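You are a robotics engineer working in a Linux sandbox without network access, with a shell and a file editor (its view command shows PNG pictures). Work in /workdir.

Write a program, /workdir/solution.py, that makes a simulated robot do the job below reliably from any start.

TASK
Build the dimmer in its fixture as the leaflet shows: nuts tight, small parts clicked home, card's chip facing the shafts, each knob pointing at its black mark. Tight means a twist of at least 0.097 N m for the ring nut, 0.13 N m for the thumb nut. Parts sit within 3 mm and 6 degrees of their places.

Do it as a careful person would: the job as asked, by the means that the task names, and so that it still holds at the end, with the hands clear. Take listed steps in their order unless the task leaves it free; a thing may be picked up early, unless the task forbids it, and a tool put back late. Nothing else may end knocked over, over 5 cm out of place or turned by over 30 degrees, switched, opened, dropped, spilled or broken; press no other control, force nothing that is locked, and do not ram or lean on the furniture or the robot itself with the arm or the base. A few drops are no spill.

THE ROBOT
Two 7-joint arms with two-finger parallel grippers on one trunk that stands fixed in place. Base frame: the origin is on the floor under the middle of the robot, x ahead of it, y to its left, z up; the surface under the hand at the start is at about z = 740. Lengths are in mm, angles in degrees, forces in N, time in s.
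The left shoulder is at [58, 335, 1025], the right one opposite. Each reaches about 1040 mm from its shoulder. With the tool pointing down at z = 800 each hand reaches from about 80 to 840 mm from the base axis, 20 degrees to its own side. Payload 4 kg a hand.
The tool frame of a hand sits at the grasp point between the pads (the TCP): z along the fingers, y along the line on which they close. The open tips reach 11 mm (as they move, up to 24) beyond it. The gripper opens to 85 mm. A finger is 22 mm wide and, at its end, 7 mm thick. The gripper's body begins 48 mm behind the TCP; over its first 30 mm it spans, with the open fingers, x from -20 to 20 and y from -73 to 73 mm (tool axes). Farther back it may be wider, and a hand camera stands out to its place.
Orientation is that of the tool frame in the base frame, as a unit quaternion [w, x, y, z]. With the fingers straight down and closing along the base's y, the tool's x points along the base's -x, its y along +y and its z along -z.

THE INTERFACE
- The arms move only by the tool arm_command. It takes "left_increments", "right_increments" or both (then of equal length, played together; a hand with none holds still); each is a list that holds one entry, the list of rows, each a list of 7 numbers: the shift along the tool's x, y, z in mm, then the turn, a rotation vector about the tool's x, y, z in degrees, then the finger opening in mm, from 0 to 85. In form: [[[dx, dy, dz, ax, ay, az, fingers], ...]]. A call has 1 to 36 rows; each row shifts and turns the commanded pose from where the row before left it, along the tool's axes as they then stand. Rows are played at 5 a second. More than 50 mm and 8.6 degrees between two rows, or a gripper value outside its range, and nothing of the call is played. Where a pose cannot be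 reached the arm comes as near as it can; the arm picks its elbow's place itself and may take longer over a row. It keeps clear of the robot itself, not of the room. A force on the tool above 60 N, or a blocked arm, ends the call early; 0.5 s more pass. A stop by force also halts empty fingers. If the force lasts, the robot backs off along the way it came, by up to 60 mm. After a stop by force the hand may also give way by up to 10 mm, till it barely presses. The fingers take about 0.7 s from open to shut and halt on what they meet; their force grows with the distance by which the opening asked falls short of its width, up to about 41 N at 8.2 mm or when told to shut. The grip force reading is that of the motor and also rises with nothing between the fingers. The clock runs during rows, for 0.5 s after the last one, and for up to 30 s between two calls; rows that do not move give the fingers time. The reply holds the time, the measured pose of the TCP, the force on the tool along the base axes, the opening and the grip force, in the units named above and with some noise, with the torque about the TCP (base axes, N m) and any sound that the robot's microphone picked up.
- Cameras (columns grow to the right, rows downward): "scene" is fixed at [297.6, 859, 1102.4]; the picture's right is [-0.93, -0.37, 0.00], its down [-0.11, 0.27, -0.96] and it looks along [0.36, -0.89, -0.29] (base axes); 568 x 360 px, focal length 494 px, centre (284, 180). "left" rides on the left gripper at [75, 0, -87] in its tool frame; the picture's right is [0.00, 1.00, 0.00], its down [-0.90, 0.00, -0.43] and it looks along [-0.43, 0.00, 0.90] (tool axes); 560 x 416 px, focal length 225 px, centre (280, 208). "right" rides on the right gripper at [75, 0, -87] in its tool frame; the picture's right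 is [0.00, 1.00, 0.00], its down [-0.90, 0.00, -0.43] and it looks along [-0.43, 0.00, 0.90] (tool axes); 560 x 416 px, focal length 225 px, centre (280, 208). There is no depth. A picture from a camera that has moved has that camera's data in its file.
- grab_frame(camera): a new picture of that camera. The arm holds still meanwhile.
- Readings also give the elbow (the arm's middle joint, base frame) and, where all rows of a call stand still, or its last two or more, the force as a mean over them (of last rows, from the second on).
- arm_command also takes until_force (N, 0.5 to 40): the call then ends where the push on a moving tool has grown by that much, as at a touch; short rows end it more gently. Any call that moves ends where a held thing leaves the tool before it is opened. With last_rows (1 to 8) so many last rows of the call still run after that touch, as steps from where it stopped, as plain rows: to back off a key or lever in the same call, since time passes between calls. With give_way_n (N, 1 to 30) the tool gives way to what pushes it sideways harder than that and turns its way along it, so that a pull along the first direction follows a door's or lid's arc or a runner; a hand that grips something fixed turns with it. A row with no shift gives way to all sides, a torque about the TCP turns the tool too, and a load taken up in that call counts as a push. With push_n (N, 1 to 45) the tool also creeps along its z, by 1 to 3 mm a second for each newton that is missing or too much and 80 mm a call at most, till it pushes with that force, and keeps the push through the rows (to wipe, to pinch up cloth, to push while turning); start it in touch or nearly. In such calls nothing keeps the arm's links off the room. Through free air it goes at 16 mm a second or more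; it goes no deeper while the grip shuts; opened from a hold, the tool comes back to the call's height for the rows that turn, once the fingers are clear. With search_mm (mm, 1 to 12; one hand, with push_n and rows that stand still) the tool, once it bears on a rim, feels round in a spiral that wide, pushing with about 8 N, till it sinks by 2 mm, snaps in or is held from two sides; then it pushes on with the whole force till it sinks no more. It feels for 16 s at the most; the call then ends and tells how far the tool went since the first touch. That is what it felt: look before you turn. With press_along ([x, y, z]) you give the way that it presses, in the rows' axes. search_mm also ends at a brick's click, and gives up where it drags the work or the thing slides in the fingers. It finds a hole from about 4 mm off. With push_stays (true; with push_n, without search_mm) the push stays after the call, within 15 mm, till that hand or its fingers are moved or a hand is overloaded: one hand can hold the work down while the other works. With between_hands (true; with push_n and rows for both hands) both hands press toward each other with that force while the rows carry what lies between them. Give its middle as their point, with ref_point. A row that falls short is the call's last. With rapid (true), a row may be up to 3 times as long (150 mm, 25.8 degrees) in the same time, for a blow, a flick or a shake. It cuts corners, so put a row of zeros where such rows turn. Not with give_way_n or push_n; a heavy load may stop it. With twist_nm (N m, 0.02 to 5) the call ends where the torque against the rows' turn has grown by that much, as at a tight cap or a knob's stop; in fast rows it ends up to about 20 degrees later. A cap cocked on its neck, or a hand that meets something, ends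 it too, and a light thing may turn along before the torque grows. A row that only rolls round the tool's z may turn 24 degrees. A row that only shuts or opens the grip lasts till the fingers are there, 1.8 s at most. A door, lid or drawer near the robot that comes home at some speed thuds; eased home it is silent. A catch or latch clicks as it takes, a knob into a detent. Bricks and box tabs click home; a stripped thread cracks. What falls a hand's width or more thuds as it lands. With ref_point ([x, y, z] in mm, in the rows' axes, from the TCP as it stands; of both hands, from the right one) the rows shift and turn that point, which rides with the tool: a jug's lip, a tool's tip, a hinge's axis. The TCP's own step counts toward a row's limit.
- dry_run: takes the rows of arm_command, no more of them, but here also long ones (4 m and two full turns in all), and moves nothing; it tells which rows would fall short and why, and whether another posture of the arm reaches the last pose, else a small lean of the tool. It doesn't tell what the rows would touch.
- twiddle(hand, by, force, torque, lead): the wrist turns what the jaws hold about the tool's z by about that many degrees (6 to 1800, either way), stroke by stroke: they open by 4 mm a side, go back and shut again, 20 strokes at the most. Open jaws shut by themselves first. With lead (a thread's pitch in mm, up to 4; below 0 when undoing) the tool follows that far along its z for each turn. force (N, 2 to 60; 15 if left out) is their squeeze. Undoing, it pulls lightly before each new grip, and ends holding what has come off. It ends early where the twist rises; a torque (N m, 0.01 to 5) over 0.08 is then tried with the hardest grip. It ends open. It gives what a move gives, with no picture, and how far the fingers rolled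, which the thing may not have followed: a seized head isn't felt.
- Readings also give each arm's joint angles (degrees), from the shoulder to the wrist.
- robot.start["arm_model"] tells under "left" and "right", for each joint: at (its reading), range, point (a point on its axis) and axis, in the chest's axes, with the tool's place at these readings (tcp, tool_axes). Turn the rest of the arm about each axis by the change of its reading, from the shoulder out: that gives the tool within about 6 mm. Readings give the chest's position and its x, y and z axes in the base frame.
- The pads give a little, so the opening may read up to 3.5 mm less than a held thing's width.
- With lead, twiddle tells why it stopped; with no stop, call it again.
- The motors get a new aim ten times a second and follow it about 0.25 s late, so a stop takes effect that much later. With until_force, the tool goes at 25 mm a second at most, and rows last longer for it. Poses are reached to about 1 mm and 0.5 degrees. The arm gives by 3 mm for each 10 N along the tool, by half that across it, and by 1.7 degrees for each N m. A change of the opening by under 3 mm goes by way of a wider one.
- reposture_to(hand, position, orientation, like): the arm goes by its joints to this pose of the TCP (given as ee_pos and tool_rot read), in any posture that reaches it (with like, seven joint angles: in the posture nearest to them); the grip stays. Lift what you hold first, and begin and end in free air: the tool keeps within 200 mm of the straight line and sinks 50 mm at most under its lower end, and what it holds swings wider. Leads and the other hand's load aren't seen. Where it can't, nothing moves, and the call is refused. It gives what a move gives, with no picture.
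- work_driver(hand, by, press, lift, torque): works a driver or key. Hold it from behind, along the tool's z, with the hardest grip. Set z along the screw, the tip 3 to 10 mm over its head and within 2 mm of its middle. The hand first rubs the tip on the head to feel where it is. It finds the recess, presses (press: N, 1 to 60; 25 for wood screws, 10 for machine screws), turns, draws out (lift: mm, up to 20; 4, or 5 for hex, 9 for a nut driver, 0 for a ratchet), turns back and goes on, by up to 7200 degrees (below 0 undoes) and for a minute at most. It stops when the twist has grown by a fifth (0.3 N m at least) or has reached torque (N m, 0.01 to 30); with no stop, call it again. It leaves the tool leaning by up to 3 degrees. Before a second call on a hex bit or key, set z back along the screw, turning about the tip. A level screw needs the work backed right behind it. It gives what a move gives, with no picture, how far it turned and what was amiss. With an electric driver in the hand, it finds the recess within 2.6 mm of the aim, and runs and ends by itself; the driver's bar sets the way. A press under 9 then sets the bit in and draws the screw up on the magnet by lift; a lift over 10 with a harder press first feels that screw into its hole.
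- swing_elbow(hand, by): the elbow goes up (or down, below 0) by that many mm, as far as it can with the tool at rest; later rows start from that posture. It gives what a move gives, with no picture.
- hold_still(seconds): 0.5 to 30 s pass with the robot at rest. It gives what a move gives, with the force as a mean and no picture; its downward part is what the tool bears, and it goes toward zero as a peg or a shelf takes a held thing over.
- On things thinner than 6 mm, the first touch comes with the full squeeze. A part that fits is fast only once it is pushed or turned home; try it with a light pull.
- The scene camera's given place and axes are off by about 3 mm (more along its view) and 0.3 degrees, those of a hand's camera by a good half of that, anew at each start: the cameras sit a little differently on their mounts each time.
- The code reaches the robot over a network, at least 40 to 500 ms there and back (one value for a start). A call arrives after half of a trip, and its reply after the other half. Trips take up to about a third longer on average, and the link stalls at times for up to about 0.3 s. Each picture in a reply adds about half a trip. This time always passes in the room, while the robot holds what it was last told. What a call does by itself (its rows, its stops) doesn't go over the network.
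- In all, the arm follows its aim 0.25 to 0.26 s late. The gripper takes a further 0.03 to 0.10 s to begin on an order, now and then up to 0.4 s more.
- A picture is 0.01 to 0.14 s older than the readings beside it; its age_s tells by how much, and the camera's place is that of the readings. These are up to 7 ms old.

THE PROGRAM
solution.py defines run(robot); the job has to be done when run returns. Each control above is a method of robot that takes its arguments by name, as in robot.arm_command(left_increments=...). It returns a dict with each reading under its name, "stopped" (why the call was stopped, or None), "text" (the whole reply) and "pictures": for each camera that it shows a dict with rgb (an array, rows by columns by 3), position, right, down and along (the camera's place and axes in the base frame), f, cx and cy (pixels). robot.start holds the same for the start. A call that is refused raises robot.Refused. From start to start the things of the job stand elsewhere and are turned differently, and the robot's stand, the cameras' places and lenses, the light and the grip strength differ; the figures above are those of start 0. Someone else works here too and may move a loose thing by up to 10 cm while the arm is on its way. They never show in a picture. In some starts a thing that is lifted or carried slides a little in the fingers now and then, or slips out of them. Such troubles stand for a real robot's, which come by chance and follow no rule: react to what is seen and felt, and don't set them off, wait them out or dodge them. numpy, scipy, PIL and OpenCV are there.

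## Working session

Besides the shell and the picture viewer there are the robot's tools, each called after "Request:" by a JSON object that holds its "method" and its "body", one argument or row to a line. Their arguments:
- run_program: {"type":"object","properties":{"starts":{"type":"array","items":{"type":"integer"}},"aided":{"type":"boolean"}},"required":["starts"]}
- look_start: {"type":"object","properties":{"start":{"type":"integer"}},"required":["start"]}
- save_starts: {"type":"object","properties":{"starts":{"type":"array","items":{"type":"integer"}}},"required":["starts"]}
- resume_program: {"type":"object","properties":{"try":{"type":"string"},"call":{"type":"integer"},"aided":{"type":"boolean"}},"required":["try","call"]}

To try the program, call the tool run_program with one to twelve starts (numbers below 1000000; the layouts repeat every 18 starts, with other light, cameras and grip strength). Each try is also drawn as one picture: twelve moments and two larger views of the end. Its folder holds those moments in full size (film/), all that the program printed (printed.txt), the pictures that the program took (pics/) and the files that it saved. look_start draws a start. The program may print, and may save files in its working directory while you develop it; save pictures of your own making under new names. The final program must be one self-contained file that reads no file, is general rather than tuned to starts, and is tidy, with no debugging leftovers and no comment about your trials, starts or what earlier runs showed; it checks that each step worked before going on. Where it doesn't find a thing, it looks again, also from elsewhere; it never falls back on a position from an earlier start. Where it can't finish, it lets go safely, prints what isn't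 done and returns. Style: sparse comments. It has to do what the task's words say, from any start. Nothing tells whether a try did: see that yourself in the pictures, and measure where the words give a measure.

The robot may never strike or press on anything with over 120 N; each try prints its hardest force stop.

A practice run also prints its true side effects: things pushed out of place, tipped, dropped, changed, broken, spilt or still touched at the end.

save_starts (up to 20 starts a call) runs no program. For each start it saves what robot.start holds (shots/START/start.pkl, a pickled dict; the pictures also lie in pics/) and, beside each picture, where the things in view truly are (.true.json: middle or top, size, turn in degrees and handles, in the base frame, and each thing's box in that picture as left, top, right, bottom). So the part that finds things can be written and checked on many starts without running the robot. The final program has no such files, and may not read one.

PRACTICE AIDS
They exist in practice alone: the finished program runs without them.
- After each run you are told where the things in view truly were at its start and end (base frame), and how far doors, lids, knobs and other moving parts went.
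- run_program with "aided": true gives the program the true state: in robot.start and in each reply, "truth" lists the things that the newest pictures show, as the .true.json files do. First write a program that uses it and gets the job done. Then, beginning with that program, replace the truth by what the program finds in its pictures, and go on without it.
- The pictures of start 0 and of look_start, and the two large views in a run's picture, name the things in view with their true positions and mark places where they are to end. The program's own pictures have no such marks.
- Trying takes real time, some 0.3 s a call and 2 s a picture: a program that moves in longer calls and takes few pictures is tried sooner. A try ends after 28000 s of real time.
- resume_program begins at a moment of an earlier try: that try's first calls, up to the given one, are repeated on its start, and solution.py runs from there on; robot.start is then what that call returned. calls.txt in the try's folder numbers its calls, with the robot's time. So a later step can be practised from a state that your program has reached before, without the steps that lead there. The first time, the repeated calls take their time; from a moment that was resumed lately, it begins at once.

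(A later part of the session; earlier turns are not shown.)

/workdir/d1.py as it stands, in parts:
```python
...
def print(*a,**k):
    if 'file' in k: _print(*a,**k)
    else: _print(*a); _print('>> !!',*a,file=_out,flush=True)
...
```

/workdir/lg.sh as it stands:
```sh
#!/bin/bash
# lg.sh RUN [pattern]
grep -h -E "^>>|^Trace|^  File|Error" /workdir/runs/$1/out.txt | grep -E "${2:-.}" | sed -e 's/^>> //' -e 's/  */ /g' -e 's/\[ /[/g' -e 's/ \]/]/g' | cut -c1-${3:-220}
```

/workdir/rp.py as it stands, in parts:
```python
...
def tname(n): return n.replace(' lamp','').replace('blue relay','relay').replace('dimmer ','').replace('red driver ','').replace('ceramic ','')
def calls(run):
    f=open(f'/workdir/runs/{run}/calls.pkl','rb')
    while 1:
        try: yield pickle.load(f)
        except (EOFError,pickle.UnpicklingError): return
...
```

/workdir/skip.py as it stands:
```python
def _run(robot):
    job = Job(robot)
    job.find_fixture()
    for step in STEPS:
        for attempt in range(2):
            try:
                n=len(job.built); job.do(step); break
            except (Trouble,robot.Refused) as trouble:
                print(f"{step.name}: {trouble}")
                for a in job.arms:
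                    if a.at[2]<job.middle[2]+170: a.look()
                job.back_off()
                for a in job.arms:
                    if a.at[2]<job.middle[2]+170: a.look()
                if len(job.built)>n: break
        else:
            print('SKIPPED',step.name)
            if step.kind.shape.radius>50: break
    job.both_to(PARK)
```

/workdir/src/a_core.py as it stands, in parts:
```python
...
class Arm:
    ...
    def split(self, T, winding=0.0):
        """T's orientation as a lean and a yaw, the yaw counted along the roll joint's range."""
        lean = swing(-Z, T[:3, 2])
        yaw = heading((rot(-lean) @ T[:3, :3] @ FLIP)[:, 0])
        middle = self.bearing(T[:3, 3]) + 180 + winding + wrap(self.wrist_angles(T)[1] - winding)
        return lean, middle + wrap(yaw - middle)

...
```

```bash
cd /workdir; for s in 1 2 3 4 5 6 7 8 9 10 11 16; do ./lg.sh 016_start$s END; done; for s in 3 4 6; do echo "--- $s"; ./lg.sh 016_start$s '' 170 | grep -v "^survey\|^cal" | sed -n '1,/==== card/p'; done
```

```text
END 23:32:11 cpu=90
END 23:41:44 cpu=216
END 22:13:06 cpu=26
END 22:17:00 cpu=49
END 23:03:47 cpu=108
END 22:19:23 cpu=43
END 23:03:26 cpu=104
END 23:02:31 cpu=76
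END 23:00:42 cpu=91
END 22:17:52 cpu=62
END 23:08:54 cpu=172
END 23:48:04 cpu=138
--- 3
==== board t= 46.6 call 18 22:08:05 cpu=4
hover left board 0.5s [0.1 -0.18 0. -0.03] s=0.73 TRUE d=[0.2 -0.3 -0.5] yaw=-0 tilt=0
take left board [878.79 247.28 739.97] w=16.5 cost=3.3 lean=15 yaw=160 stretch=721
taken 16.5 23.9 TRUE d=[-0.6 -0.6 -0.4] yaw=-0 tilt=0
inhand [-0.25 0.03 -0.07] [-0.02 0. 0.08] sup 0.68 169 TRUE d=[-0.3 -0. -0.2] yaw=0 tilt=0
press board True [-0.18 0.13 -0.3] 2s
check [0.24 0.65 -0.14] sup 0.72 203 TRUE d=[-0. -0.1 -0.9] yaw=0 tilt=0 
==== relay t= 98.1 call 41 22:09:14 cpu=12
hover left relay 0.6s [0.99 0.26 -0. -3.77] s=0.90 TRUE d=[-0.3 -0.8 0.] yaw=180 tilt=0
take left relay [647.28 -52.19 739.97] w=19 cost=2.0 lean=10 yaw=71 stretch=691
taken 19.2 23.7 TRUE d=[-0.1 -0.8 -0.1] yaw=-179 tilt=1
inhand [-0. 0. -0.] [0. -0. -0.] sup 0.33 27 TRUE d=[0.8 -0.5 0.] yaw=180 tilt=1
press relay True [-0.45 -0.8 -1.3] 5s
check [0. 0. -0.] sup 0.65 46 TRUE d=[0.9 -1.1 -0.9] yaw=-180 tilt=0 
==== card t= 130.2 call 59 22:10:02 cpu=13
--- 4
==== board t= 45.6 call 18 22:08:07 cpu=3
hover left board 0.3s [0.47 0.57 -0. 0.17] s=0.73 TRUE d=[-1.3 0.2 -0.1] yaw=0 tilt=0
take left board [851.32 328.84 739.59] w=16.5 cost=3.0 lean=10 yaw=191 stretch=719
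taken 16.7 26.2 TRUE d=[-1.7 -0.3 -0.1] yaw=-1 tilt=0
inhand [-0.53 0.12 0.01] [-0.06 -0.27 0.34] sup 0.69 193 TRUE d=[-0.7 -0.8 0.7] yaw=0 tilt=0
press board True [0.1 -0.69 -0.28] 3s
check [0.29 -0.4 -0.1] sup 0.70 210 TRUE d=[-0.5 0. -0.3] yaw=0 tilt=0 
==== relay t= 97.9 call 40 22:09:20 cpu=12
hover left relay 0.6s [-0.48 0.25 -0. 4.45] s=0.90 TRUE d=[-0.2 -0.3 0.4] yaw=178 tilt=0
take left relay [583.16 -133.69 739.59] w=19 cost=0.0 lean=0 yaw=178 stretch=702
taken 18.9 25.6 TRUE d=[-0.3 -0.2 0.3] yaw=179 tilt=0
inhand [0. -0. 0.] [0. 0. 0.] sup 0.50 30 TRUE d=[-0.4 -0.6 1.2] yaw=180 tilt=1
press relay True [0.19 -0.26 -0.92] 5s
check [0. 0. -0.] sup 0.53 45 TRUE d=[0.4 0. -0.3] yaw=-180 tilt=0 
==== card t= 129.4 call 59 22:10:09 cpu=13
--- 6
==== board t= 61.4 call 19 22:08:51 cpu=4
hover left board 0.5s [0.35 -0.81 -0. 0.15] s=0.69 TRUE d=[-0.6 0.5 -0.3] yaw=-1 tilt=0
take left board [839.63 81.46 739.8] w=16.5 cost=3.7 lean=15 yaw=154 stretch=716
taken 16.7 44.8 TRUE d=[-1.2 0.7 -0.5] yaw=-1 tilt=0
inhand [-1.28 0.31 0.46] [-0.22 -2.08 0.81] sup 0.64 177 TRUE d=[-0.6 1.1 0.1] yaw=-0 tilt=2
press board True [0.73 0.44 0.05] 3s
check [0.56 -0.1 0.05] sup 0.72 202 TRUE d=[0.3 0.7 -0.4] yaw=-0 tilt=0 
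==== relay t= 122.3 call 42 22:10:07 cpu=12
hover right relay 0.5s [-0.74 -0.71 -0. 4.29] s=0.89 TRUE d=[0.6 -0.1 0.2] yaw=177 tilt=0
take right relay [611.38 -237.86 739.8] w=19 cost=0.0 lean=0 yaw=152 stretch=562
taken 19.3 45.0 TRUE d=[0.9 0.1 1.3] yaw=179 tilt=1
inhand [0. 0. 0.] [0. 0. 0.] sup 0.48 26 TRUE d=[1.1 -0.4 1.2] yaw=180 tilt=1
press relay True [-0.1 -0.45 -0.75] 6s
check [0. -0. -0.] sup 0.73 45 TRUE d=[1.3 -0.6 -0.2] yaw=180 tilt=0 
==== card t= 167.4 call 62 22:11:05 cpu=13
```

```bash
cd /workdir && cat > raw.sh <<'E'
#!/bin/bash
# raw.sh RUN FROM TO [width]
sed -n "/$2/,/$3/p" /workdir/runs/$1/out.txt | sed -e 's/press_along=\[[^]]*\]//' -e 's/  */ /g' -e 's/, / /g' -e 's/\[ /[/g' -e 's/it sank and bears again or is held from two sides/sank/' -e 's/tool went since the first touch://' -e 's/until_force/uf/' -e 's/ gra camera=[a-z]*//' | grep -v "^>> survey" | cut -c1-${4:-170}
E
chmod +x raw.sh; ./raw.sh 016_start3 '==== card' 'END'
```

```text
>> ==== card t= 130.2 call 59 22:10:02 cpu=13
 #60 arm l21 t=135.2 [620.8 389.3 902.4] F[-0.1 -0.4 -1.0] w23.6 g0.0
 #61 arm r22 t=140.7 [765.4 -245.5 828.6] F[0.5 0.2 0.2] w27.3 g0.0
 #62 pic20
>> hover right card 0.5s [-0.19 0.11 -0. -0.32] s=1.00 TRUE d=[-0.8 -0.1 -0.5] yaw=0 tilt=0
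>> take right card [765.84 -234.86 743.97] w=3.6 cost=7.0 lean=35 yaw=90 stretch=710
 #63 arm r6 t=143.0 [764.0 -244.6 793.0] F[-0.8 0.3 -0.3] w12.4 g0.2
 #64 arm r5 uf=5 t=144.6 [765.1 -244.9 786.4] F[-0.6 0.4 0.7] w12.4 g0.1
 #65 arm r4 uf=5 t=145.9 [765.9 -244.5 786.0] F[0.0 0.0 -0.5] w12.4 g0.1
 #66 arm r2 t=147.3 [765.5 -244.2 786.4] F[-1.8 0.2 0.7] w1.7 g17.8
 #67 pic21
>> taken 1.7 17.8 TRUE d=[-2.2 -0.1 0.6] yaw=0 tilt=2
 #68 arm r3 t=148.6 [765.8 -244.4 798.9] F[-0.1 -0.1 0.2] w1.7 g17.0
 #69 arm r15 t=152.2 [755.1 -18.0 859.6] F[-0.1 -0.2 -0.8] w1.7 g17.5
 #70 arm r12 uf=5 t=155.2 [752.0 -19.8 821.6] F[-0.1 0.1 -0.2] w1.7 g17.4
 #71 arm r4 uf=5 t=156.6 [752.3 -18.8 818.5] F[-0.2 -0.5 0.2] w1.7 g17.4
 #72 pic22
>> inhand [0. -0. -0.] [0. 0. 0.] sup 0.28 40 TRUE d=[-1.7 -0.5 0.5] yaw=-0 tilt=1
 #73 arm r6 t=158.5 [752.4 -18.8 812.5] F[0.0 -0.5 -0.1] w1.7 g17.3
 #74 arm r4 t=159.9 [752.4 -18.8 812.5] F[0.1 -0.7 -0.2] w1.7 g17.1
 #75 arm r4 t=161.2 [752.4 -18.8 812.5] F[0.0 -0.4 0.0] w1.7 g17.2
 #76 arm r8 uf=4 t=163.7 [753.4 -18.7 804.4] F[0.2 -1.2 -0.3] w1.7 g17.1 STOP row 8: force [line] | heard: snap
>> press card True [0.18 0.07 0.4 ] 2s
 #77 arm r2 t=165.2 [752.9 -18.7 803.9] F[-0.6 0.1 1.1] w7.3 g0.0
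 #78 arm r8 t=167.4 [753.1 -18.0 848.5] F[0.1 0.2 -0.2] w7.3 g0.1
 #79 pic23
>> check [-0. 0. 0.] sup 0.50 48 TRUE d=[-1.2 -0.6 -0.1] yaw=0 tilt=0 
>> ==== fuse t= 167.4 call 79 22:10:49 cpu=14
 #80 arm r20 t=172.2 [762.9 -325.8 821.6] F[1.7 -0.5 0.7] w55.8 g0.1
 #81 pic24
>> hover right fuse 0.4s [0.37 -0.23 -0. 0.3 ] s=1.00 TRUE d=[-1.4 0.1 -0.3] yaw=-0 tilt=9
>> take right fuse [765.42 -325.09 755.27] w=32 cost=1.0 lean=5 yaw=180 stretch=680
 #82 arm r6 t=174.5 [764.5 -325.1 786.7] F[0.1 -0.1 -0.3] w41.2 g0.1
 #83 arm r5 uf=5 t=176.1 [763.5 -323.7 777.7] F[0.1 -0.4 0.8] w41.2 g0.1
 #84 arm r4 uf=5 t=177.4 [762.7 -325.4 778.3] F[0.0 -0.1 0.1] w41.2 g0.1
 #85 arm r2 t=178.6 [762.7 -325.4 778.3] F[-0.5 -0.1 0.5] w32.1 g23.9
 #86 pic25
>> taken 32.1 23.9 TRUE d=[-2.7 0.1 -0.5] yaw=-0 tilt=9
 #87 arm r3 t=179.9 [763.5 -325.6 789.2] F[0.0 -0.3 -1.1] w32.1 g24.3
 #88 arm r16 t=183.8 [754.3 -51.5 845.8] F[-0.5 -0.2 0.2] w32.1 g23.6
 #89 arm r11 uf=5 t=186.5 [751.0 -47.9 807.7] F[0.2 0.0 -0.2] w32.1 g23.7
 #90 arm r4 uf=5 t=187.9 [751.1 -49.1 806.3] F[0.5 -0.2 0.2] w32.1 g23.7
 #91 pic26
>> inhand [-0. -0. 0.] [0. -0. 0.] sup 0.00 0 TRUE d=[-1.8 0.1 -0.6] yaw=-0 tilt=8
 #92 arm r6 t=190.0 [751.0 -48.8 801.0] F[1.1 0.6 0.3] w32.1 g24.0
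 #93 arm r4 t=191.4 [751.0 -48.7 800.0] F[-0.4 -0.4 -0.5] w32.1 g23.7
 #94 arm r4 t=192.8 [751.0 -48.6 800.1] F[0.0 -0.1 0.0] w32.1 g24.3
 #95 arm r8 uf=4 t=194.7 [750.6 -49.8 795.4] F[-0.3 0.6 0.9] w32.1 g24.2 STOP row 7: force [line]
 #96 arm r12 push_n=26 t=197.7 [751.5 -50.1 790.9] F[-12.8 -6.1 24.5] w32.1 g23.6 | heard: snap
>> press fuse True [0.02 -0.66 -1.21] 5s
 #97 arm r2 t=199.7 [751.2 -52.7 790.4] F[-1.1 -2.9 0.9] w36.5 g0.0
 #98 arm r8 t=201.9 [751.8 -48.4 814.3] F[0.5 -0.6 0.3] w37.2 g0.0 | heard: pop
 #99 pic27
>> check [-0. -0. 0.] sup 0.56 9 TRUE d=[-2.2 -0.6 -1.1] yaw=0 tilt=8 
>> ==== cover t= 201.9 call 99 22:11:41 cpu=15
>> STOP plan (np.float64(35.45047661035465) 'left' array([-99.4  -180.27 -0.44 0.01 0.  -0. ]))
 #100 arm r22 t=208.6 [621.3 -411.5 900.6] F[-0.9 -0.4 -0.7] w37.2 g0.1
 #101 arm l27 t=215.2 [871.2 -10.2 821.0] F[-0.2 0.2 -0.3] w82.4 g0.0
 #102 pic28
>> hover left cover 0.7s [-0.51 0.07 0. -0.16] s=0.82 TRUE d=[-0.3 0.2 0. ] yaw=0 tilt=0
>> take left cover [898.25 -93.2 739.97] w=58 cost=33.5 lean=41 yaw=102 stretch=725
 #103 arm l5 t=217.6 [870.7 -10.4 795.9] F[0.6 0.2 0.3] w67.0 g0.0
 #104 arm l7 uf=5 t=219.6 [870.4 -10.9 778.7] F[0.5 0.1 0.0] w67.0 g0.1
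 #105 arm l2 t=221.3 [870.4 -11.0 779.0] F[-0.5 -0.4 0.5] w60.5 g23.3
>> !! cover: the fingers closed to 60.5 mm on the cover
 #106 pic29
 #107 pic30
 #108 arm l2 t=222.7 [870.4 -11.0 779.0] F[0.0 -0.2 0.7] w65.0 g0.0
 #109 arm l6 t=224.5 [869.3 -9.4 809.7] F[0.5 0.1 -0.1] w65.0 g0.1
 #110 pic31
 #111 pic32
>> ==== cover t= 224.5 call 111 22:12:07 cpu=17
 #112 arm l29 r29 t=231.3
 #113 pic33
 #114 pic34
 #115 arm l30 r30 t=238.2
 #116 pic35
 #117 pic36
>> STOP plan (np.float64(35.18612139275601) 'left' array([-99.4  -140.27 -0.43 0.01 0.  -0. ]))
 #118 arm r16 t=249.7 [618.7 -410.8 901.4] F[0.3 0.5 0.2] w85.1 g0.0
 #119 arm l22 t=254.8 [871.0 -9.3 821.8] F[0.4 0.4 1.1] w82.4 g0.1
 #120 pic37
>> hover left cover 0.6s [-0.08 0.61 0. -0.14] s=0.85 TRUE d=[-0. -0.3 0. ] yaw=0 tilt=0
>> take left cover [899.01 -92.71 739.97] w=58 cost=33.5 lean=41 yaw=102 stretch=726
 #121 arm l5 t=257.1 [871.3 -8.3 794.3] F[-0.3 -0.8 1.1] w67.3 g0.0
 #122 arm l7 uf=5 t=259.0 [870.7 -9.9 778.9] F[0.0 0.8 0.3] w67.3 g0.1
 #123 arm l2 t=260.2 [870.9 -9.1 779.2] F[1.1 0.5 1.0] w59.8 g23.5
 #124 pic38
>> taken 59.8 23.5 TRUE d=[0.4 -0.5 -7.8] yaw=-1 tilt=0
 #125 arm l3 t=261.5 [870.8 -8.6 790.2] F[-0.8 -0.3 -1.2] w59.8 g24.1
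 #126 arm l16 t=264.6 [690.6 -44.0 864.6] F[-0.4 -1.5 -2.1] w0.0 g15.3 STOP row 12: the held thing left the tool [meas]
>> !! cover: the left hand did not get to its place: stopped in row 12 (left hand): the held thing left the tool; the commanded pose is now the measured one
 #127 pic39
 #128 pic40
 #129 pic41
 #130 pic42
>> !! SKIPPED cover
 #131 arm l23 r23 t=270.9
>> END 22:13:06 cpu=26
```

View /workdir/runs/016_start3/film.png

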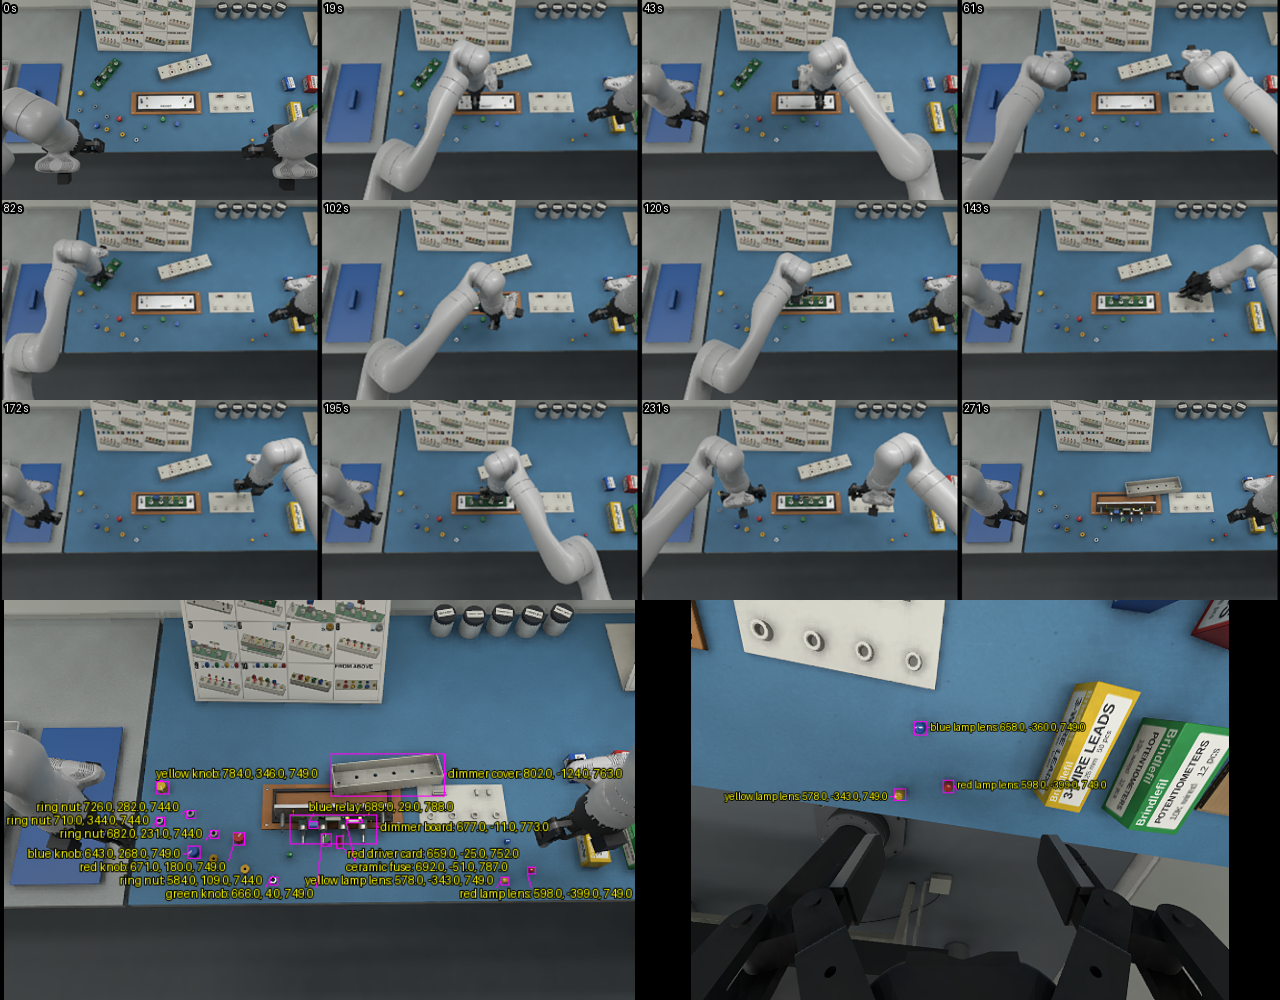

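```bash
cd /workdir && cat > t26.py <<'E'
from rp import *
n=-1
for name,kw,r in calls(sys.argv[1]):
    if name=='meta': continue
    n+=1
    if int(sys.argv[2])<=n<=int(sys.argv[3]) and name!='grab_frame':
        h=kw.get('hand') or ('left' if 'left_increments' in kw else 'right')
        if name=='arm_command': print(n,np.array(kw[h+'_increments'][0]).sum(0)[:6])
        print(n,r['t'],r[h+'_ee_pos'],r[h+'_force'],r[h+'_wrist_torque'],r[h+'_joint angles'],[l for l in r['text'].split('\n') if not l.startswith(('left_','right_','chest','t:'))])
E
python t26.py 016_start3 95 100; grep -h -B1 -A3 "r12 push_n\|l12 push_n" runs/016*/out.txt | grep -v ">>" | sed -e 's/press_along=\[[^]]*\]//' | cut -c1-130 | head -40; grep -c "pop" runs/016*/out.txt
```

```text
95 [-0.74  0.29 10.47  0.04  0.07 -0.1 ]
95 194.7 [750.6, -49.8, 795.4] [-0.3, 0.6, 0.9] [0.02, -0.01, 0.07] [19.5, 76.6, -24.6, 19.4, 26.4, 81.1, -27.9] ["right joints allow a turn about the tool's z of: [150.0, -200.0]", "stopped in row 7 (right hand): the force on the tool changed by as much as was asked; the commanded pose now lies on the row's line, as far along as the tool got"]
96 [0. 0. 0. 0. 0. 0.]
96 197.7 [751.5, -50.1, 790.9] [-12.8, -6.1, 24.5] [0.25, 0.22, 0.04] [18.7, 76.0, -24.6, 22.1, 26.0, 78.6, -28.4] ["right joints allow a turn about the tool's z of: [150.0, -200.0]", 'heard: snap']
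97 [0. 0. 0. 0. 0. 0.]
97 199.7 [751.2, -52.7, 790.4] [-1.1, -2.9, 0.9] [0.08, 0.03, -0.02] [18.4, 75.5, -24.4, 23.2, 25.9, 78.1, -28.6] ["right joints allow a turn about the tool's z of: [150.0, -200.0]"]
98 [  4.4   -0.55 -44.78   0.     0.     0.  ]
98 201.9 [751.8, -48.4, 814.3] [0.5, -0.6, 0.3] [0.0, 0.02, 0.02] [20.1, 76.3, -23.8, 16.3, 25.4, 84.0, -26.9] ["right joints allow a turn about the tool's z of: [150.0, -200.0]", 'heard: pop']
100 [-154.95  348.91  -88.65    0.23   -5.25  -10.14]
100 208.6 [621.3, -411.5, 900.6] [-0.9, -0.4, -0.7] [0.02, -0.01, 0.04] [-24.1, 45.9, -31.5, 71.4, 23.6, 69.1, 2.2] ["right joints allow a turn about the tool's z of: [230.0, -190.0]"]
   #486 arm l14 until_force=4 t=2888.2 [629.2, 9.5, 838.5] F[-1.3, 0.6, 0.5] w20.8 g22.8 STOP row 7: force [line]
   #487 arm l12 push_n=15  t=2891.3 [630.1, 9.6, 825.1] F[-4.8, 3.6, 14.6] w20.8 g23.1 | heard: snap
   #488 arm l2 t=2892.9 [630.0, 9.7, 825.2] F[-0.2, 0.7, -0.2] w26.1 g0.2
   #489 arm l8 t=2895.2 [630.9, 9.1, 859.3] F[0.3, 0.4, 0.5] w26.1 g0.0
--
   #520 arm l14 until_force=4 t=2953.9 [630.2, -69.6, 826.2] F[-1.3, 1.0, 3.1] w20.4 g22.7
   #521 arm l12 push_n=15  t=2956.9 [629.8, -69.3, 825.3] F[-4.4, 3.8, 14.8] w20.4 g22.6 | heard: snap
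   #522 arm l2 t=2958.6 [629.7, -69.3, 825.2] F[0.1, -0.1, 0.5] w25.7 g0.0
   #523 arm l8 t=2960.9 [629.3, -69.9, 857.5] F[0.8, 0.1, -0.7] w25.7 g0.1
--
   #148 arm r3 push_n=9  search_mm=2.5 t=383.5 [640.7, -59.9, 790.7] F[-0.2, -0.5, 0.7] w57.8 g38.5 STOP row 3: it sank and bears 
   #149 arm r12 push_n=9  t=386.9 [640.8, -59.8, 790.7] F[-2.3, -1.1, 7.1] w57.8 g38.7
   #150 arm r14 t=390.6 [640.5, -59.1, 837.1] F[-0.7, -0.3, -0.3] w57.8 g38.3
   #151 arm r5 until_force=5 t=392.5 [640.6, -58.7, 841.7] F[-0.1, 0.0, -2.2] w57.8 g38.8
--
   #157 arm r3 push_n=9  search_mm=4.0 t=407.0 [640.9, -60.0, 790.4] F[-0.6, -0.2, 0.4] w57.8 g39.0 STOP row 3: it sank and bears 
   #158 arm r12 push_n=9  t=410.3 [641.1, -59.9, 790.4] F[-3.4, -1.4, 7.3] w57.8 g39.1
   #159 arm r14 t=414.1 [641.2, -60.2, 837.7] F[-0.5, -0.2, -1.4] w57.8 g39.3
   #160 arm r5 until_force=5 t=416.0 [640.5, -61.0, 842.0] F[-0.3, 0.6, -1.1] w57.8 g39.0
--
   #166 arm r3 push_n=9  search_mm=5.5 t=430.0 [640.6, -60.5, 790.5] F[-0.6, 0.7, 0.4] w57.8 g39.4 STOP row 3: it sank and bears a
   #167 arm r12 push_n=9  t=433.4 [640.8, -60.4, 790.5] F[-4.0, -1.3, 8.9] w57.8 g38.4
   #168 arm r14 t=437.1 [640.8, -61.1, 837.7] F[0.2, -0.2, -1.1] w57.8 g38.7
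--
   #608 arm l13 until_force=4 t=2346.9 [679.4, -20.6, 837.2] F[-0.2, -0.8, -0.7] w20.3 g40.7 STOP row 7: force [line]
   #609 arm l12 push_n=15  t=2349.9 [679.2, -20.5, 825.8] F[-2.4, -0.4, 14.7] w20.3 g40.9 | heard: snap
   #610 arm l2 t=2351.5 [679.1, -20.5, 825.9] F[-0.3, -0.2, 0.6] w25.7 g0.1
   #611 arm l8 t=2353.7 [679.9, -18.4, 858.5] F[-0.6, -0.1, 0.0] w25.7 g0.1
--
   #589 arm l14 until_force=4 t=3631.1 [580.3, -81.1, 837.8] F[0.3, 0.4, 0.0] w20.4 g23.4 STOP row 7: force [line]
   #590 arm l12 push_n=15  t=3634.4 [580.1, -80.9, 825.3] F[-4.2, 3.7, 14.1] w20.4 g24.4 | heard: snap
   #591 arm l2 t=3636.3 [580.1, -80.9, 825.4] F[-0.8, -0.2, 0.2] w25.8 g0.0
   #592 arm l8 t=3638.9 [581.0, -81.0, 859.0] F[-0.3, -0.1, 0.9] w25.8 g0.1
--
   #626 arm l13 until_force=4 t=3277.9 [630.0, 0.6, 838.0] F[0.0, -0.3, 0.8] w20.9 g20.8 STOP row 8: force [line]
   #627 arm l12 push_n=15  t=3281.0 [630.0, 0.2, 825.6] F[-6.7, 0.3, 13.8] w20.9 g20.7 | heard: snap
   #628 arm l2 t=3282.7 [629.9, 0.2, 825.5] F[0.1, 0.4, 0.0] w25.7 g0.0
   #629 arm l8 t=3284.9 [631.2, 0.2, 859.5] F[-0.2, 0.0, -0.1] w25.7 g0.0
--
   #645 arm l14 until_force=4 t=3313.2 [630.1, -39.3, 837.8] F[-1.2, 0.4, -0.1] w20.6 g20.9 STOP row 7: force [line]
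runs/016_start1/out.txt:1
runs/016_start10/out.txt:0
runs/016_start11/out.txt:1
runs/016_start16/out.txt:0
runs/016_start2/out.txt:0
runs/016_start3/out.txt:1
runs/016_start4/out.txt:0
runs/016_start5/out.txt:1
runs/016_start6/out.txt:0
runs/016_start7/out.txt:1
runs/016_start8/out.txt:0
runs/016_start9/out.txt:0
```

```bash
cd /workdir && for s in 1 11 5 7; do echo "-- $s"; grep -B4 -A2 "pop" runs/016_start$s/out.txt | sed -e 's/press_along=\[[^]]*\]//' -e 's/  */ /g' -e 's/, / /g' | cut -c1-200; done; for s in 4 6 10; do echo "--- $s";  ./lg.sh 016_start$s '' 170 | grep -v "^survey\|^cal" | sed -n '/==== card/,$p'; done
```

```text
-- 1
 #88 arm r8 until_force=4 t=194.7 [655.4 -49.5 795.5] F[-0.3 1.0 0.3] w32.2 g22.5 STOP row 6: force [line]
 #89 arm r3 push_n=26 search_mm=2.5 t=199.4 [655.4 -50.4 790.5] F[-1.0 -0.9 0.5] w32.2 g22.1 STOP row 3: it sank and bears again or is held from two sides [meas] | the right tool went since the first 
>> press fuse True [-1.02 -1.15 -1.24] 7s
 #90 arm r2 t=200.7 [655.5 -52.9 790.0] F[-1.6 -3.3 -0.4] w36.4 g0.1
 #91 arm r8 t=202.9 [655.7 -50.6 834.7] F[0.3 0.4 0.0] w37.0 g0.0 | heard: pop
 #92 gra camera=right pic27
>> check [ 0. -0. -0.] sup 0.00 0 TRUE d=[-0.5 -0.7 0. ] yaw=-0 tilt=8 
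-- 11
 #108 arm r8 until_force=4 t=233.4 [702.6 -0.0 795.2] F[-0.7 0.0 0.9] w31.8 g41.0 STOP row 5: force [line]
 #109 arm r3 push_n=26 search_mm=2.5 t=240.1 [701.5 -0.8 790.8] F[-0.7 -0.1 0.2] w31.8 g40.4 STOP row 3: it sank and bears again or is held from two sides [meas] | the right tool went since the first 
>> press fuse True [-1.25 -0.83 -0.53] 8s
 #110 arm r2 t=241.3 [701.6 -3.0 789.9] F[-1.9 -2.2 1.1] w36.4 g0.2
 #111 arm r8 t=243.5 [701.9 -0.5 835.7] F[0.3 0.3 0.7] w36.8 g0.0 | heard: pop
 #112 gra camera=right pic29
>> check [0. 0. 0.] sup 0.60 9 TRUE d=[-1.4 -0. -0.3] yaw=-0 tilt=10 
-- 5
 #128 arm r8 until_force=4 t=284.3 [702.6 -50.4 794.7] F[-0.1 -0.7 0.6] w31.9 g38.0 STOP row 7: force [line]
 #129 arm r12 push_n=26 t=287.3 [703.1 -50.5 790.4] F[-11.3 -6.4 25.7] w31.9 g37.3 | heard: snap
>> press fuse True [ 0.52 -0.67 -0.63] 5s
 #130 arm r2 t=289.3 [702.9 -52.7 790.1] F[-0.6 -2.3 0.7] w36.4 g0.0
 #131 arm r8 t=291.5 [702.2 -50.0 816.7] F[-0.3 -0.9 0.3] w37.1 g0.0 | heard: pop
 #132 gra camera=right pic38
>> check [ 0. -0. 0.] sup 0.00 0 TRUE d=[ 1. -0.2 0.1] yaw=-0 tilt=8 
-- 7
 #89 arm r8 until_force=4 t=183.3 [653.0 -1.0 794.1] F[-1.9 0.2 -0.4] w31.9 g38.7 STOP row 7: force [line]
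 #90 arm r12 push_n=26 t=186.2 [653.2 -0.7 790.4] F[-13.4 -6.0 25.4] w31.9 g38.5 | heard: snap
>> press fuse True [-0.29 0.44 -0.86] 5s
 #91 arm r2 t=188.3 [653.1 -2.8 790.2] F[-0.6 -3.5 0.0] w36.3 g0.0
 #92 arm r8 t=190.4 [655.0 -1.4 817.2] F[0.0 -0.2 0.4] w36.8 g0.0 | heard: pop
 #93 gra camera=right pic27
>> check [0. 0. 0.] sup 0.00 0 TRUE d=[-0.5 1.1 -0.2] yaw=0 tilt=8 
--- 4
==== card t= 129.4 call 59 22:10:09 cpu=13
hover right card 0.5s [-0.13 -0.58 -0. -0.19] s=1.00 TRUE d=[-0.2 1.2 -0.1] yaw=0 tilt=0
take right card [715.24 -236.2 743.59] w=3.6 cost=0.0 lean=0 yaw=270 stretch=664
taken 3.6 21.7 TRUE d=[0.2 1.2 -0.] yaw=0 tilt=1
inhand [-0. 0. -0.] [-0. 0. -0.] sup 0.56 37 TRUE d=[-0.4 1.2 0.5] yaw=0 tilt=2
press card True [-0. 0. -0.19] 2s
check [-0. -0. 0.] sup 0.71 48 TRUE d=[-0.7 1.1 0.1] yaw=0 tilt=0 
==== fuse t= 160.9 call 76 22:10:49 cpu=14
hover right fuse 0.4s [0.4 0.68 -0. 0.14] s=1.00 TRUE d=[-0.8 0.5 0.1] yaw=0 tilt=9
take right fuse [714.82 -325.52 754.89] w=32 cost=0.0 lean=0 yaw=180 stretch=658
taken 31.9 25.9 TRUE d=[-0.5 0.1 -0.1] yaw=0 tilt=9
inhand [0. 0. -0.] [0. -0. -0.] sup 0.00 0 TRUE d=[-0.2 0.4 0.8] yaw=0 tilt=9
press fuse True [-0.79 0.19 -0.76] 5s
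check [0. 0. 0.] sup 0.00 0 TRUE d=[-0.6 3.1 29.2] yaw=0 tilt=10 
==== cover t= 192.4 call 94 22:11:41 cpu=15
STOP plan (np.float64(14.44184558845905), 'right', array([-100.14, -340.44, -0.05, -0.03, -0.02, -0.04]))
hover right cover 0.7s [-0.4 0.04 0. 0.06] s=0.83 TRUE d=[-0.4 0. 0.4] yaw=0 tilt=0
take right cover [803.44 -161. 739.59] w=58 cost=13.0 lean=6 yaw=100 stretch=729
taken 59.4 25.9 TRUE d=[-1. 0.7 -3.] yaw=1 tilt=0
hover right cover 0.5s [-0.72 0.19 0. -0.12] s=0.83 TRUE d=[-0.4 0.8 0.9] yaw=0 tilt=0
take right cover [589.42 -350.83 739.06] w=58 cost=0.0 lean=0 yaw=270 stretch=532
taken 57.9 26.3 TRUE d=[0.3 1.6 1.] yaw=-0 tilt=0
inhand [0.55 -0. 0.] [0. 0.86 0.46] sup 0.59 189 TRUE d=[-0.2 0.5 1.] yaw=1 tilt=0
press cover False [-2.61 -5.68 11.77] 21s
inhand [0.65 -0. -0.02] [-0. 1.28 -0.2] sup 0.53 189 TRUE d=[0.1 0.2 2.] yaw=1 tilt=0
press cover False [-2.61 0.61 7.17] 17s
inhand [-1.3 -0. 0.05] [-0.01 -0.35 -0.25] sup 0.28 186 TRUE d=[0.3 0.9 2.9] yaw=-0 tilt=2
press cover False [-1.81 0.59 5.76] 17s
!! cover: the cover did not go home
==== cover t= 322.7 call 150 22:15:22 cpu=19
!! cover: no cover was found
!! SKIPPED cover
END 22:17:00 cpu=49
--- 6
==== card t= 167.4 call 62 22:11:05 cpu=13
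hover right card 0.6s [-0.25 0.07 -0. 0.] s=1.00 TRUE d=[0.7 0.1 -0.3] yaw=-0 tilt=0
take right card [714.26 -285.13 743.8] w=3.6 cost=1.0 lean=5 yaw=270 stretch=657
taken 3.6 39.9 TRUE d=[1.7 -0.3 0.6] yaw=-0 tilt=4
inhand [0. -0. 0.] [0. -0. 0.] sup 0.62 36 TRUE d=[1.1 -0.5 0.2] yaw=-0 tilt=4
press card True [0.18 0.12 -0.39] 2s
check [0. -0. -0.] sup 0.62 47 TRUE d=[0.2 0.4 -0.2] yaw=-0 tilt=0 
==== fuse t= 202.1 call 79 22:11:46 cpu=14
hover right fuse 0.5s [-0.03 -0.22 -0. -0.01] s=1.00 TRUE d=[1.1 0.3 -0.1] yaw=-0 tilt=9
take right fuse [713.9 -375.35 755.1] w=32 cost=1.0 lean=5 yaw=180 stretch=686
taken 31.9 44.5 TRUE d=[1.3 0.3 -0.3] yaw=0 tilt=9
inhand [-0. 0. 0.] [-0. 0. 0.] sup 0.00 0 TRUE d=[1.1 0.4 0.5] yaw=-0 tilt=9
press fuse True [-0.6 -0.65 -0.81] 5s
check [-0. 0. -0.] sup 0.00 0 TRUE d=[-0.9 0.4 -0.2] yaw=-0 tilt=9 
==== cover t= 240.5 call 97 22:12:41 cpu=15
STOP plan (np.float64(12.830750119620907), 'right', array([78.92, -399.97, -0.12, -0.03, -0.03, 104.91]))
hover right cover 0.5s [0.14 -0.08 0. 0.11] s=0.83 TRUE d=[0.6 -0.2 0.2] yaw=-0 tilt=0
take right cover [815.43 -149.79 739.8] w=58 cost=11.2 lean=12 yaw=264 stretch=728
taken 59.6 44.4 TRUE d=[0.9 0.6 -3.5] yaw=-0 tilt=0
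hover right cover 0.4s [0.82 -0.85 0. 0.31] s=0.84 TRUE d=[0.6 0.2 0.1] yaw=-0 tilt=0
take right cover [769.36 -459.16 739.86] w=58 cost=0.0 lean=0 yaw=195 stretch=723
taken 57.9 44.6 TRUE d=[1.4 0.1 0.1] yaw=-0 tilt=0
inhand [-1. 0. -0.01] [-0. -2.42 -0.18] sup 0.47 178 TRUE d=[0.9 -0.7 -4.] yaw=-0 tilt=0
press cover False [0.96 -0.46 3.96] 28s
inhand [0.19 -0. 0.] [-0. -0.52 0.11] sup 0.48 180 TRUE d=[1.5 -0.1 -3.7] yaw=-1 tilt=2
press cover False [0.66 0.28 3.37] 28s
inhand [0.33 0.01 0.01] [0.07 -0.9 -1.33] sup 0.54 180 TRUE d=[1.1 -0.3 -2.4] yaw=-0 tilt=1
press cover False [-0.98 -1.32 3.09] 28s
!! cover: the cover did not go home
==== cover t= 417.8 call 155 22:17:44 cpu=19
!! cover: no cover was found
!! SKIPPED cover
END 22:19:23 cpu=43
--- 10
==== card t= 162.6 call 60 22:10:03 cpu=12
hover right card 0.4s [0.03 0.11 0. 0.07] s=1.00 TRUE d=[-0.6 0.2 -0.1] yaw=-0 tilt=0
take right card [665.63 -285.2 743.6] w=3.6 cost=0.0 lean=0 yaw=270 stretch=610
taken 3.4 34.4 TRUE d=[-0.9 0.7 0.9] yaw=-0 tilt=1
!! card: the right hand did not get to its place: stopped in row 7 (right hand): the held thing left the tool; the commanded pose is now the measured one
==== card t= 179.5 call 72 22:10:28 cpu=13
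hover right card 0.4s [-0.09 0.55 0. 0.26] s=1.00 TRUE d=[52.4 -8.4 -11.1] yaw=-5 tilt=90
take right card [665.61 -284.6 743.6] w=3.6 cost=0.0 lean=0 yaw=270 stretch=610
!! card: the fingers closed to 0.0 mm on the card
!! SKIPPED card
==== fuse t= 228.3 call 91 22:11:25 cpu=20
hover right fuse 0.5s [-0.34 -0.05 -0. -0.07] s=1.00 TRUE d=[-0.9 0.4 0.1] yaw=0 tilt=9
take right fuse [664.88 -375.42 754.9] w=32 cost=3.0 lean=15 yaw=180 stretch=692
!! fuse: the fingers closed to 0.0 mm on the fuse
==== fuse t= 273.1 call 109 22:12:19 cpu=28
hover right fuse 0.4s [-0.24 -0.1 -0. -0.1] s=1.00 TRUE d=[0. -5.6 -0.9] yaw=2 tilt=28
take right fuse [664.98 -375.4 754.9] w=32 cost=3.0 lean=15 yaw=180 stretch=692
!! fuse: the fingers closed to 0.4 mm on the fuse
!! SKIPPED fuse
==== cover t= 317.1 call 127 22:13:13 cpu=34
hover right cover 0.4s [0.32 -0.28 0. -0.21] s=0.81 TRUE d=[-0.6 -0.3 0.4] yaw=-0 tilt=0
take right cover [778.64 -175.74 739.6] w=58 cost=2.0 lean=10 yaw=87 stretch=725
taken 57.8 39.1 TRUE d=[-0.8 -0.6 0.3] yaw=-0 tilt=0
inhand [0.45 0.01 -0.07] [0.05 -0.48 0.28] sup 0.19 196 TRUE d=[-0.4 0.3 -6.6] yaw=1 tilt=0
press cover False [0.11 -0.45 6.42] 13s
inhand [0.63 0. -0.11] [0.01 0.02 0.07] sup 0.19 198 TRUE d=[-1. -0. -6.] yaw=0 tilt=1
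press cover False [0.41 0.08 6.12] 13s
inhand [0.04 0. 0.02] [0. -0.55 0.01] sup 0.20 194 TRUE d=[-0.2 -0.7 -6.2] yaw=0 tilt=1
press cover False [0.11 -0.09 6.19] 13s
!! cover: the cover did not go home
==== cover t= 442.2 call 174 22:16:28 cpu=42
!! cover: no cover was found
!! SKIPPED cover
END 22:17:52 cpu=62
```

```bash
cd /workdir && for s in 2 9 10 16; do echo "--- $s"; ./raw.sh 016_start$s '==== fuse' '!! fuse' | head -9; done; for s in 2 5 7 11; do echo "--- $s"; grep -B7 "closed to 0.. mm on the .* lens" runs/016_start$s/out.txt | head -8 | sed -e 's/  */ /g' -e 's/, / /g' | cut -c1-150; done
```

```text
--- 2
>> ==== fuse t= 241.5 call 96 22:11:58 cpu=26
 #97 arm r20 t=246.6 [667.7 -373.7 822.8] F[0.0 0.5 -0.5] w56.3 g0.0
 #98 pic32
>> hover right fuse 0.5s [-0.28 -0.58 -0. 0.21] s=1.00 TRUE d=[-1.2 1.1 -0.3] yaw=-0 tilt=9
>> take right fuse [665.19 -376.08 755.29] w=32 cost=3.0 lean=15 yaw=180 stretch=693
 #99 arm r6 t=249.2 [669.3 -376.7 787.6] F[-0.3 0.7 0.5] w41.2 g0.0
 #100 arm r5 uf=5 t=250.9 [669.6 -377.8 779.8] F[0.2 -0.3 -0.3] w41.2 g0.1
 #101 arm r4 uf=5 t=252.3 [668.8 -377.1 778.8] F[0.1 1.0 -0.4] w41.2 g0.0
 #102 arm r2 t=253.8 [669.4 -377.2 780.6] F[0.2 -0.2 1.6] w0.0 g12.4 STOP row 2: the held thing left the tool [meas]
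--- 9
>> ==== fuse t= 202.8 call 88 22:11:34 cpu=22
 #89 arm r20 t=207.7 [620.4 -324.9 821.2] F[0.4 -0.9 0.3] w56.4 g0.1
 #90 pic32
>> hover right fuse 0.5s [-0.68 0.13 -0. -0.26] s=1.00 TRUE d=[-1.3 -0.1 0.1] yaw=-0 tilt=9
>> take right fuse [615.27 -324.93 754.91] w=32 cost=4.0 lean=20 yaw=180 stretch=668
 #91 arm r6 t=210.1 [620.0 -325.5 787.3] F[0.2 0.4 -0.8] w41.3 g0.1
 #92 arm r5 uf=5 t=211.7 [620.4 -324.9 781.0] F[-0.3 -0.2 -0.8] w41.3 g0.0
 #93 arm r2 t=213.1 [620.4 -325.1 781.4] F[-0.1 -0.7 1.2] w0.0 g24.3
>> !! fuse: the fingers closed to 0.0 mm on the fuse
--- 10
>> ==== fuse t= 228.3 call 91 22:11:25 cpu=20
 #92 arm l29 r29 t=236.5
 #93 pic35
 #94 pic36
 #95 arm l30 r30 t=244.9
 #96 pic37
 #97 pic38
 #98 arm l16 t=257.0 [520.0 338.3 899.7] F[0.6 -0.2 -0.1] w85.1 g0.0
 #99 arm r13 t=261.0 [668.2 -375.3 822.9] F[-0.7 -0.7 0.0] w56.3 g0.0
--- 16
>> ==== fuse t= 196.6 call 78 22:11:47 cpu=15
 #79 arm r20 t=202.3 [618.3 -375.9 820.5] F[0.1 0.1 -0.4] w56.4 g0.0
 #80 pic24
>> hover right fuse 0.4s [0.42 -0.2 -0. -0.14] s=1.00 TRUE d=[0.3 -0.3 -0.3] yaw=0 tilt=9
>> take right fuse [613.74 -374.72 755.32] w=32 cost=3.0 lean=15 yaw=180 stretch=641
 #81 arm r6 t=205.4 [617.0 -374.4 788.5] F[0.0 -1.1 0.7] w41.2 g0.1
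 #82 arm r5 uf=5 t=207.3 [617.4 -374.4 781.0] F[-0.9 -0.6 -0.3] w41.2 g0.0
 #83 arm r4 uf=5 t=209.0 [617.5 -374.4 781.1] F[0.1 0.2 -0.2] w41.2 g0.1
 #84 arm r2 t=211.0 [618.0 -374.7 781.9] F[0.0 -1.3 2.5] w0.2 g14.2
--- 2
 #443 arm r20 t=2774.5 [869.7 -299.2 819.6] F[-0.4 -0.1 0.1] w35.8 g0.1
 #444 gra camera=right pic94
>> hover right red lens 0.4s [ 0.09 -0.19 -0. 0. ] s=0.83 TRUE d=[-0.4 0.5 0.2] yaw=0 tilt=0
>> take right red lens [ 879.41 -299.47 739.99] w=12 cost=7.0 lean=35 yaw=180 stretch=633
 #445 arm r6 t=2777.1 [869.6 -298.9 786.6] F[-0.2 0.6 -0.1] w20.7 g0.0
 #446 arm r5 until_force=5 t=2778.7 [869.9 -299.9 778.2] F[1.0 -0.1 0.1] w20.7 g0.0
 #447 arm r2 t=2780.2 [870.0 -299.9 778.4] F[-0.6 0.3 -0.1] w0.1 g17.2
>> !! red lens: the fingers closed to 0.1 mm on the red lens
--- 5
 #380 gra camera=right pic71
>> hover right yellow lens 1.0s [-1.31 0.03 0. 0. ] s=0.87 TRUE d=[0.5 0.1 0.4] yaw=0 tilt=0
>> take right yellow lens [ 873.55 -147.08 739.77] w=12 cost=6.0 lean=30 yaw=195 stretch=671
 #381 arm r5 t=1808.0 [865.7 -149.9 787.0] F[0.5 0.3 0.3] w20.3 g0.0
 #382 arm r6 until_force=5 t=1809.9 [867.0 -149.2 776.2] F[0.3 -0.2 -1.2] w20.3 g0.0
 #383 arm r4 until_force=5 t=1811.3 [866.5 -148.3 776.5] F[0.2 0.6 -0.1] w20.3 g0.0
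 #384 arm r2 t=1812.9 [866.5 -148.5 776.7] F[0.3 0.6 -0.4] w0.0 g30.3
>> !! yellow lens: the fingers closed to 0.0 mm on the yellow lens
--- 7
 #326 gra camera=right pic56
>> hover right red lens 0.6s [-0.46 0.19 -0. -0. ] s=0.92 TRUE d=[-0.1 0. 0.2] yaw=0 tilt=0
>> take right red lens [ 530.08 -252. 739.91] w=12 cost=5.0 lean=25 yaw=105 stretch=510
 #327 arm r6 t=1684.6 [532.3 -258.7 788.3] F[-0.3 0.1 0.2] w21.7 g0.0
 #328 arm r6 until_force=5 t=1686.4 [532.5 -257.6 777.2] F[-0.3 0.5 0.0] w21.7 g0.2
 #329 arm r4 until_force=5 t=1687.8 [532.9 -258.5 776.2] F[0.3 -0.2 0.6] w21.7 g0.1
 #330 arm r2 t=1689.2 [532.4 -258.5 776.9] F[-0.3 -0.5 -0.9] w0.0 g31.2
>> !! red lens: the fingers closed to 0.0 mm on the red lens
--- 11
 #382 arm r23 t=1824.8 [889.8 -202.7 820.8] F[0.0 -0.5 -0.6] w36.0 g0.0
 #383 gra camera=right pic77
>> hover right red lens 0.4s [-0.05 -0.04 -0. 0. ] s=0.95 TRUE d=[-0.4 0.3 0.1] yaw=0 tilt=0
>> take right red lens [ 896.41 -202.25 740.07] w=12 cost=5.0 lean=25 yaw=195 stretch=711
 #384 arm r6 t=1827.2 [889.8 -204.7 787.9] F[-0.3 0.4 -0.3] w20.2 g0.0
 #385 arm r6 until_force=5 t=1829.0 [890.5 -204.0 776.5] F[0.2 -0.1 0.6] w20.2 g0.0
 #386 arm r2 t=1830.4 [890.5 -204.4 776.2] F[0.7 -0.5 -0.6] w0.0 g32.8
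>> !! red lens: the fingers closed to 0.0 mm on the red lens
```

```bash
cd /workdir && cat > t27.py <<'E'
from rp import *
import collections
# all jumps of things that were not in the hand
for s in sys.argv[1:]:
    last={}; n=-1; ev=[]; 
    for name,kw,r in calls(s):
        if name=='meta': continue
        n+=1
        if not isinstance(r,dict): continue
        P=[np.array(r[h+'_ee_pos']) for h in ('left','right') if h+'_ee_pos' in r]
        cur=collections.defaultdict(list)
        for t in r.get('truth') or []: cur[t['name']].append(t)
        for k,L in cur.items():
            if 'nut' in k or len(L)>1: continue
            t=L[0]; c=np.array(t['centre'])
            if k in last and np.linalg.norm(c-last[k][0])>4 and c[2]<770 and last[k][0][2]<770 and abs(c[2]-last[k][0][2])<4 and k not in ('x',): ev.append(f"#{last[k][1]}-{n} {tname(k)} {last[k][0].astype(int)}->{c.astype(int)} tilt{t.get('tilt')}")
            last[k]=(c,n)
    print(s,*ev,sep='\n   ')
E
python t27.py 016_start{1,2,3,4,5,6,7,8,9,10,11,16} | cut -c1-120 | grep -v "cover" | head -70
```

```text
016_start1
   #452-453 red knob [747 209 749]->[756 153 749] tilt0
016_start2
   #101-102 fuse [ 664 -375  755]->[ 664 -382  754] tilt30
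   #446-447 red lens [ 879 -299  749]->[ 892 -299  746] tilt90
   #489-490 yellow lens [ 780 -314  749]->[ 789 -312  746] tilt90
   #542-543 blue lens [ 718 -251  749]->[ 727 -244  746] tilt90
016_start3
   #127-128 card [666 -24 754]->[659 -24 752] tilt88
016_start4
   #121-122 relay [767  85 756]->[775  76 758] tilt8
   #121-122 card [750  49 759]->[752  43 761] tilt8
016_start5
   #383-384 yellow lens [ 874 -147  749]->[ 888 -142  746] tilt90
   #438-439 blue lens [ 738 -436  749]->[ 743 -425  746] tilt90
016_start6
016_start7
   #329-330 red lens [ 530 -252  749]->[ 533 -241  746] tilt90
   #378-379 yellow lens [ 856 -105  749]->[863 -97 746] tilt90
016_start8
016_start9
   #213-214 green knob [560 162 749]->[570 245 749] tilt0
016_start10
   #102-103 fuse [ 664 -375  755]->[ 664 -382  754] tilt28
016_start11
   #385-386 red lens [ 896 -202  749]->[ 903 -196  746] tilt90
   #412-458 blue lens [ 619 -123  749]->[ 624 -113  746] tilt90
016_start16
```

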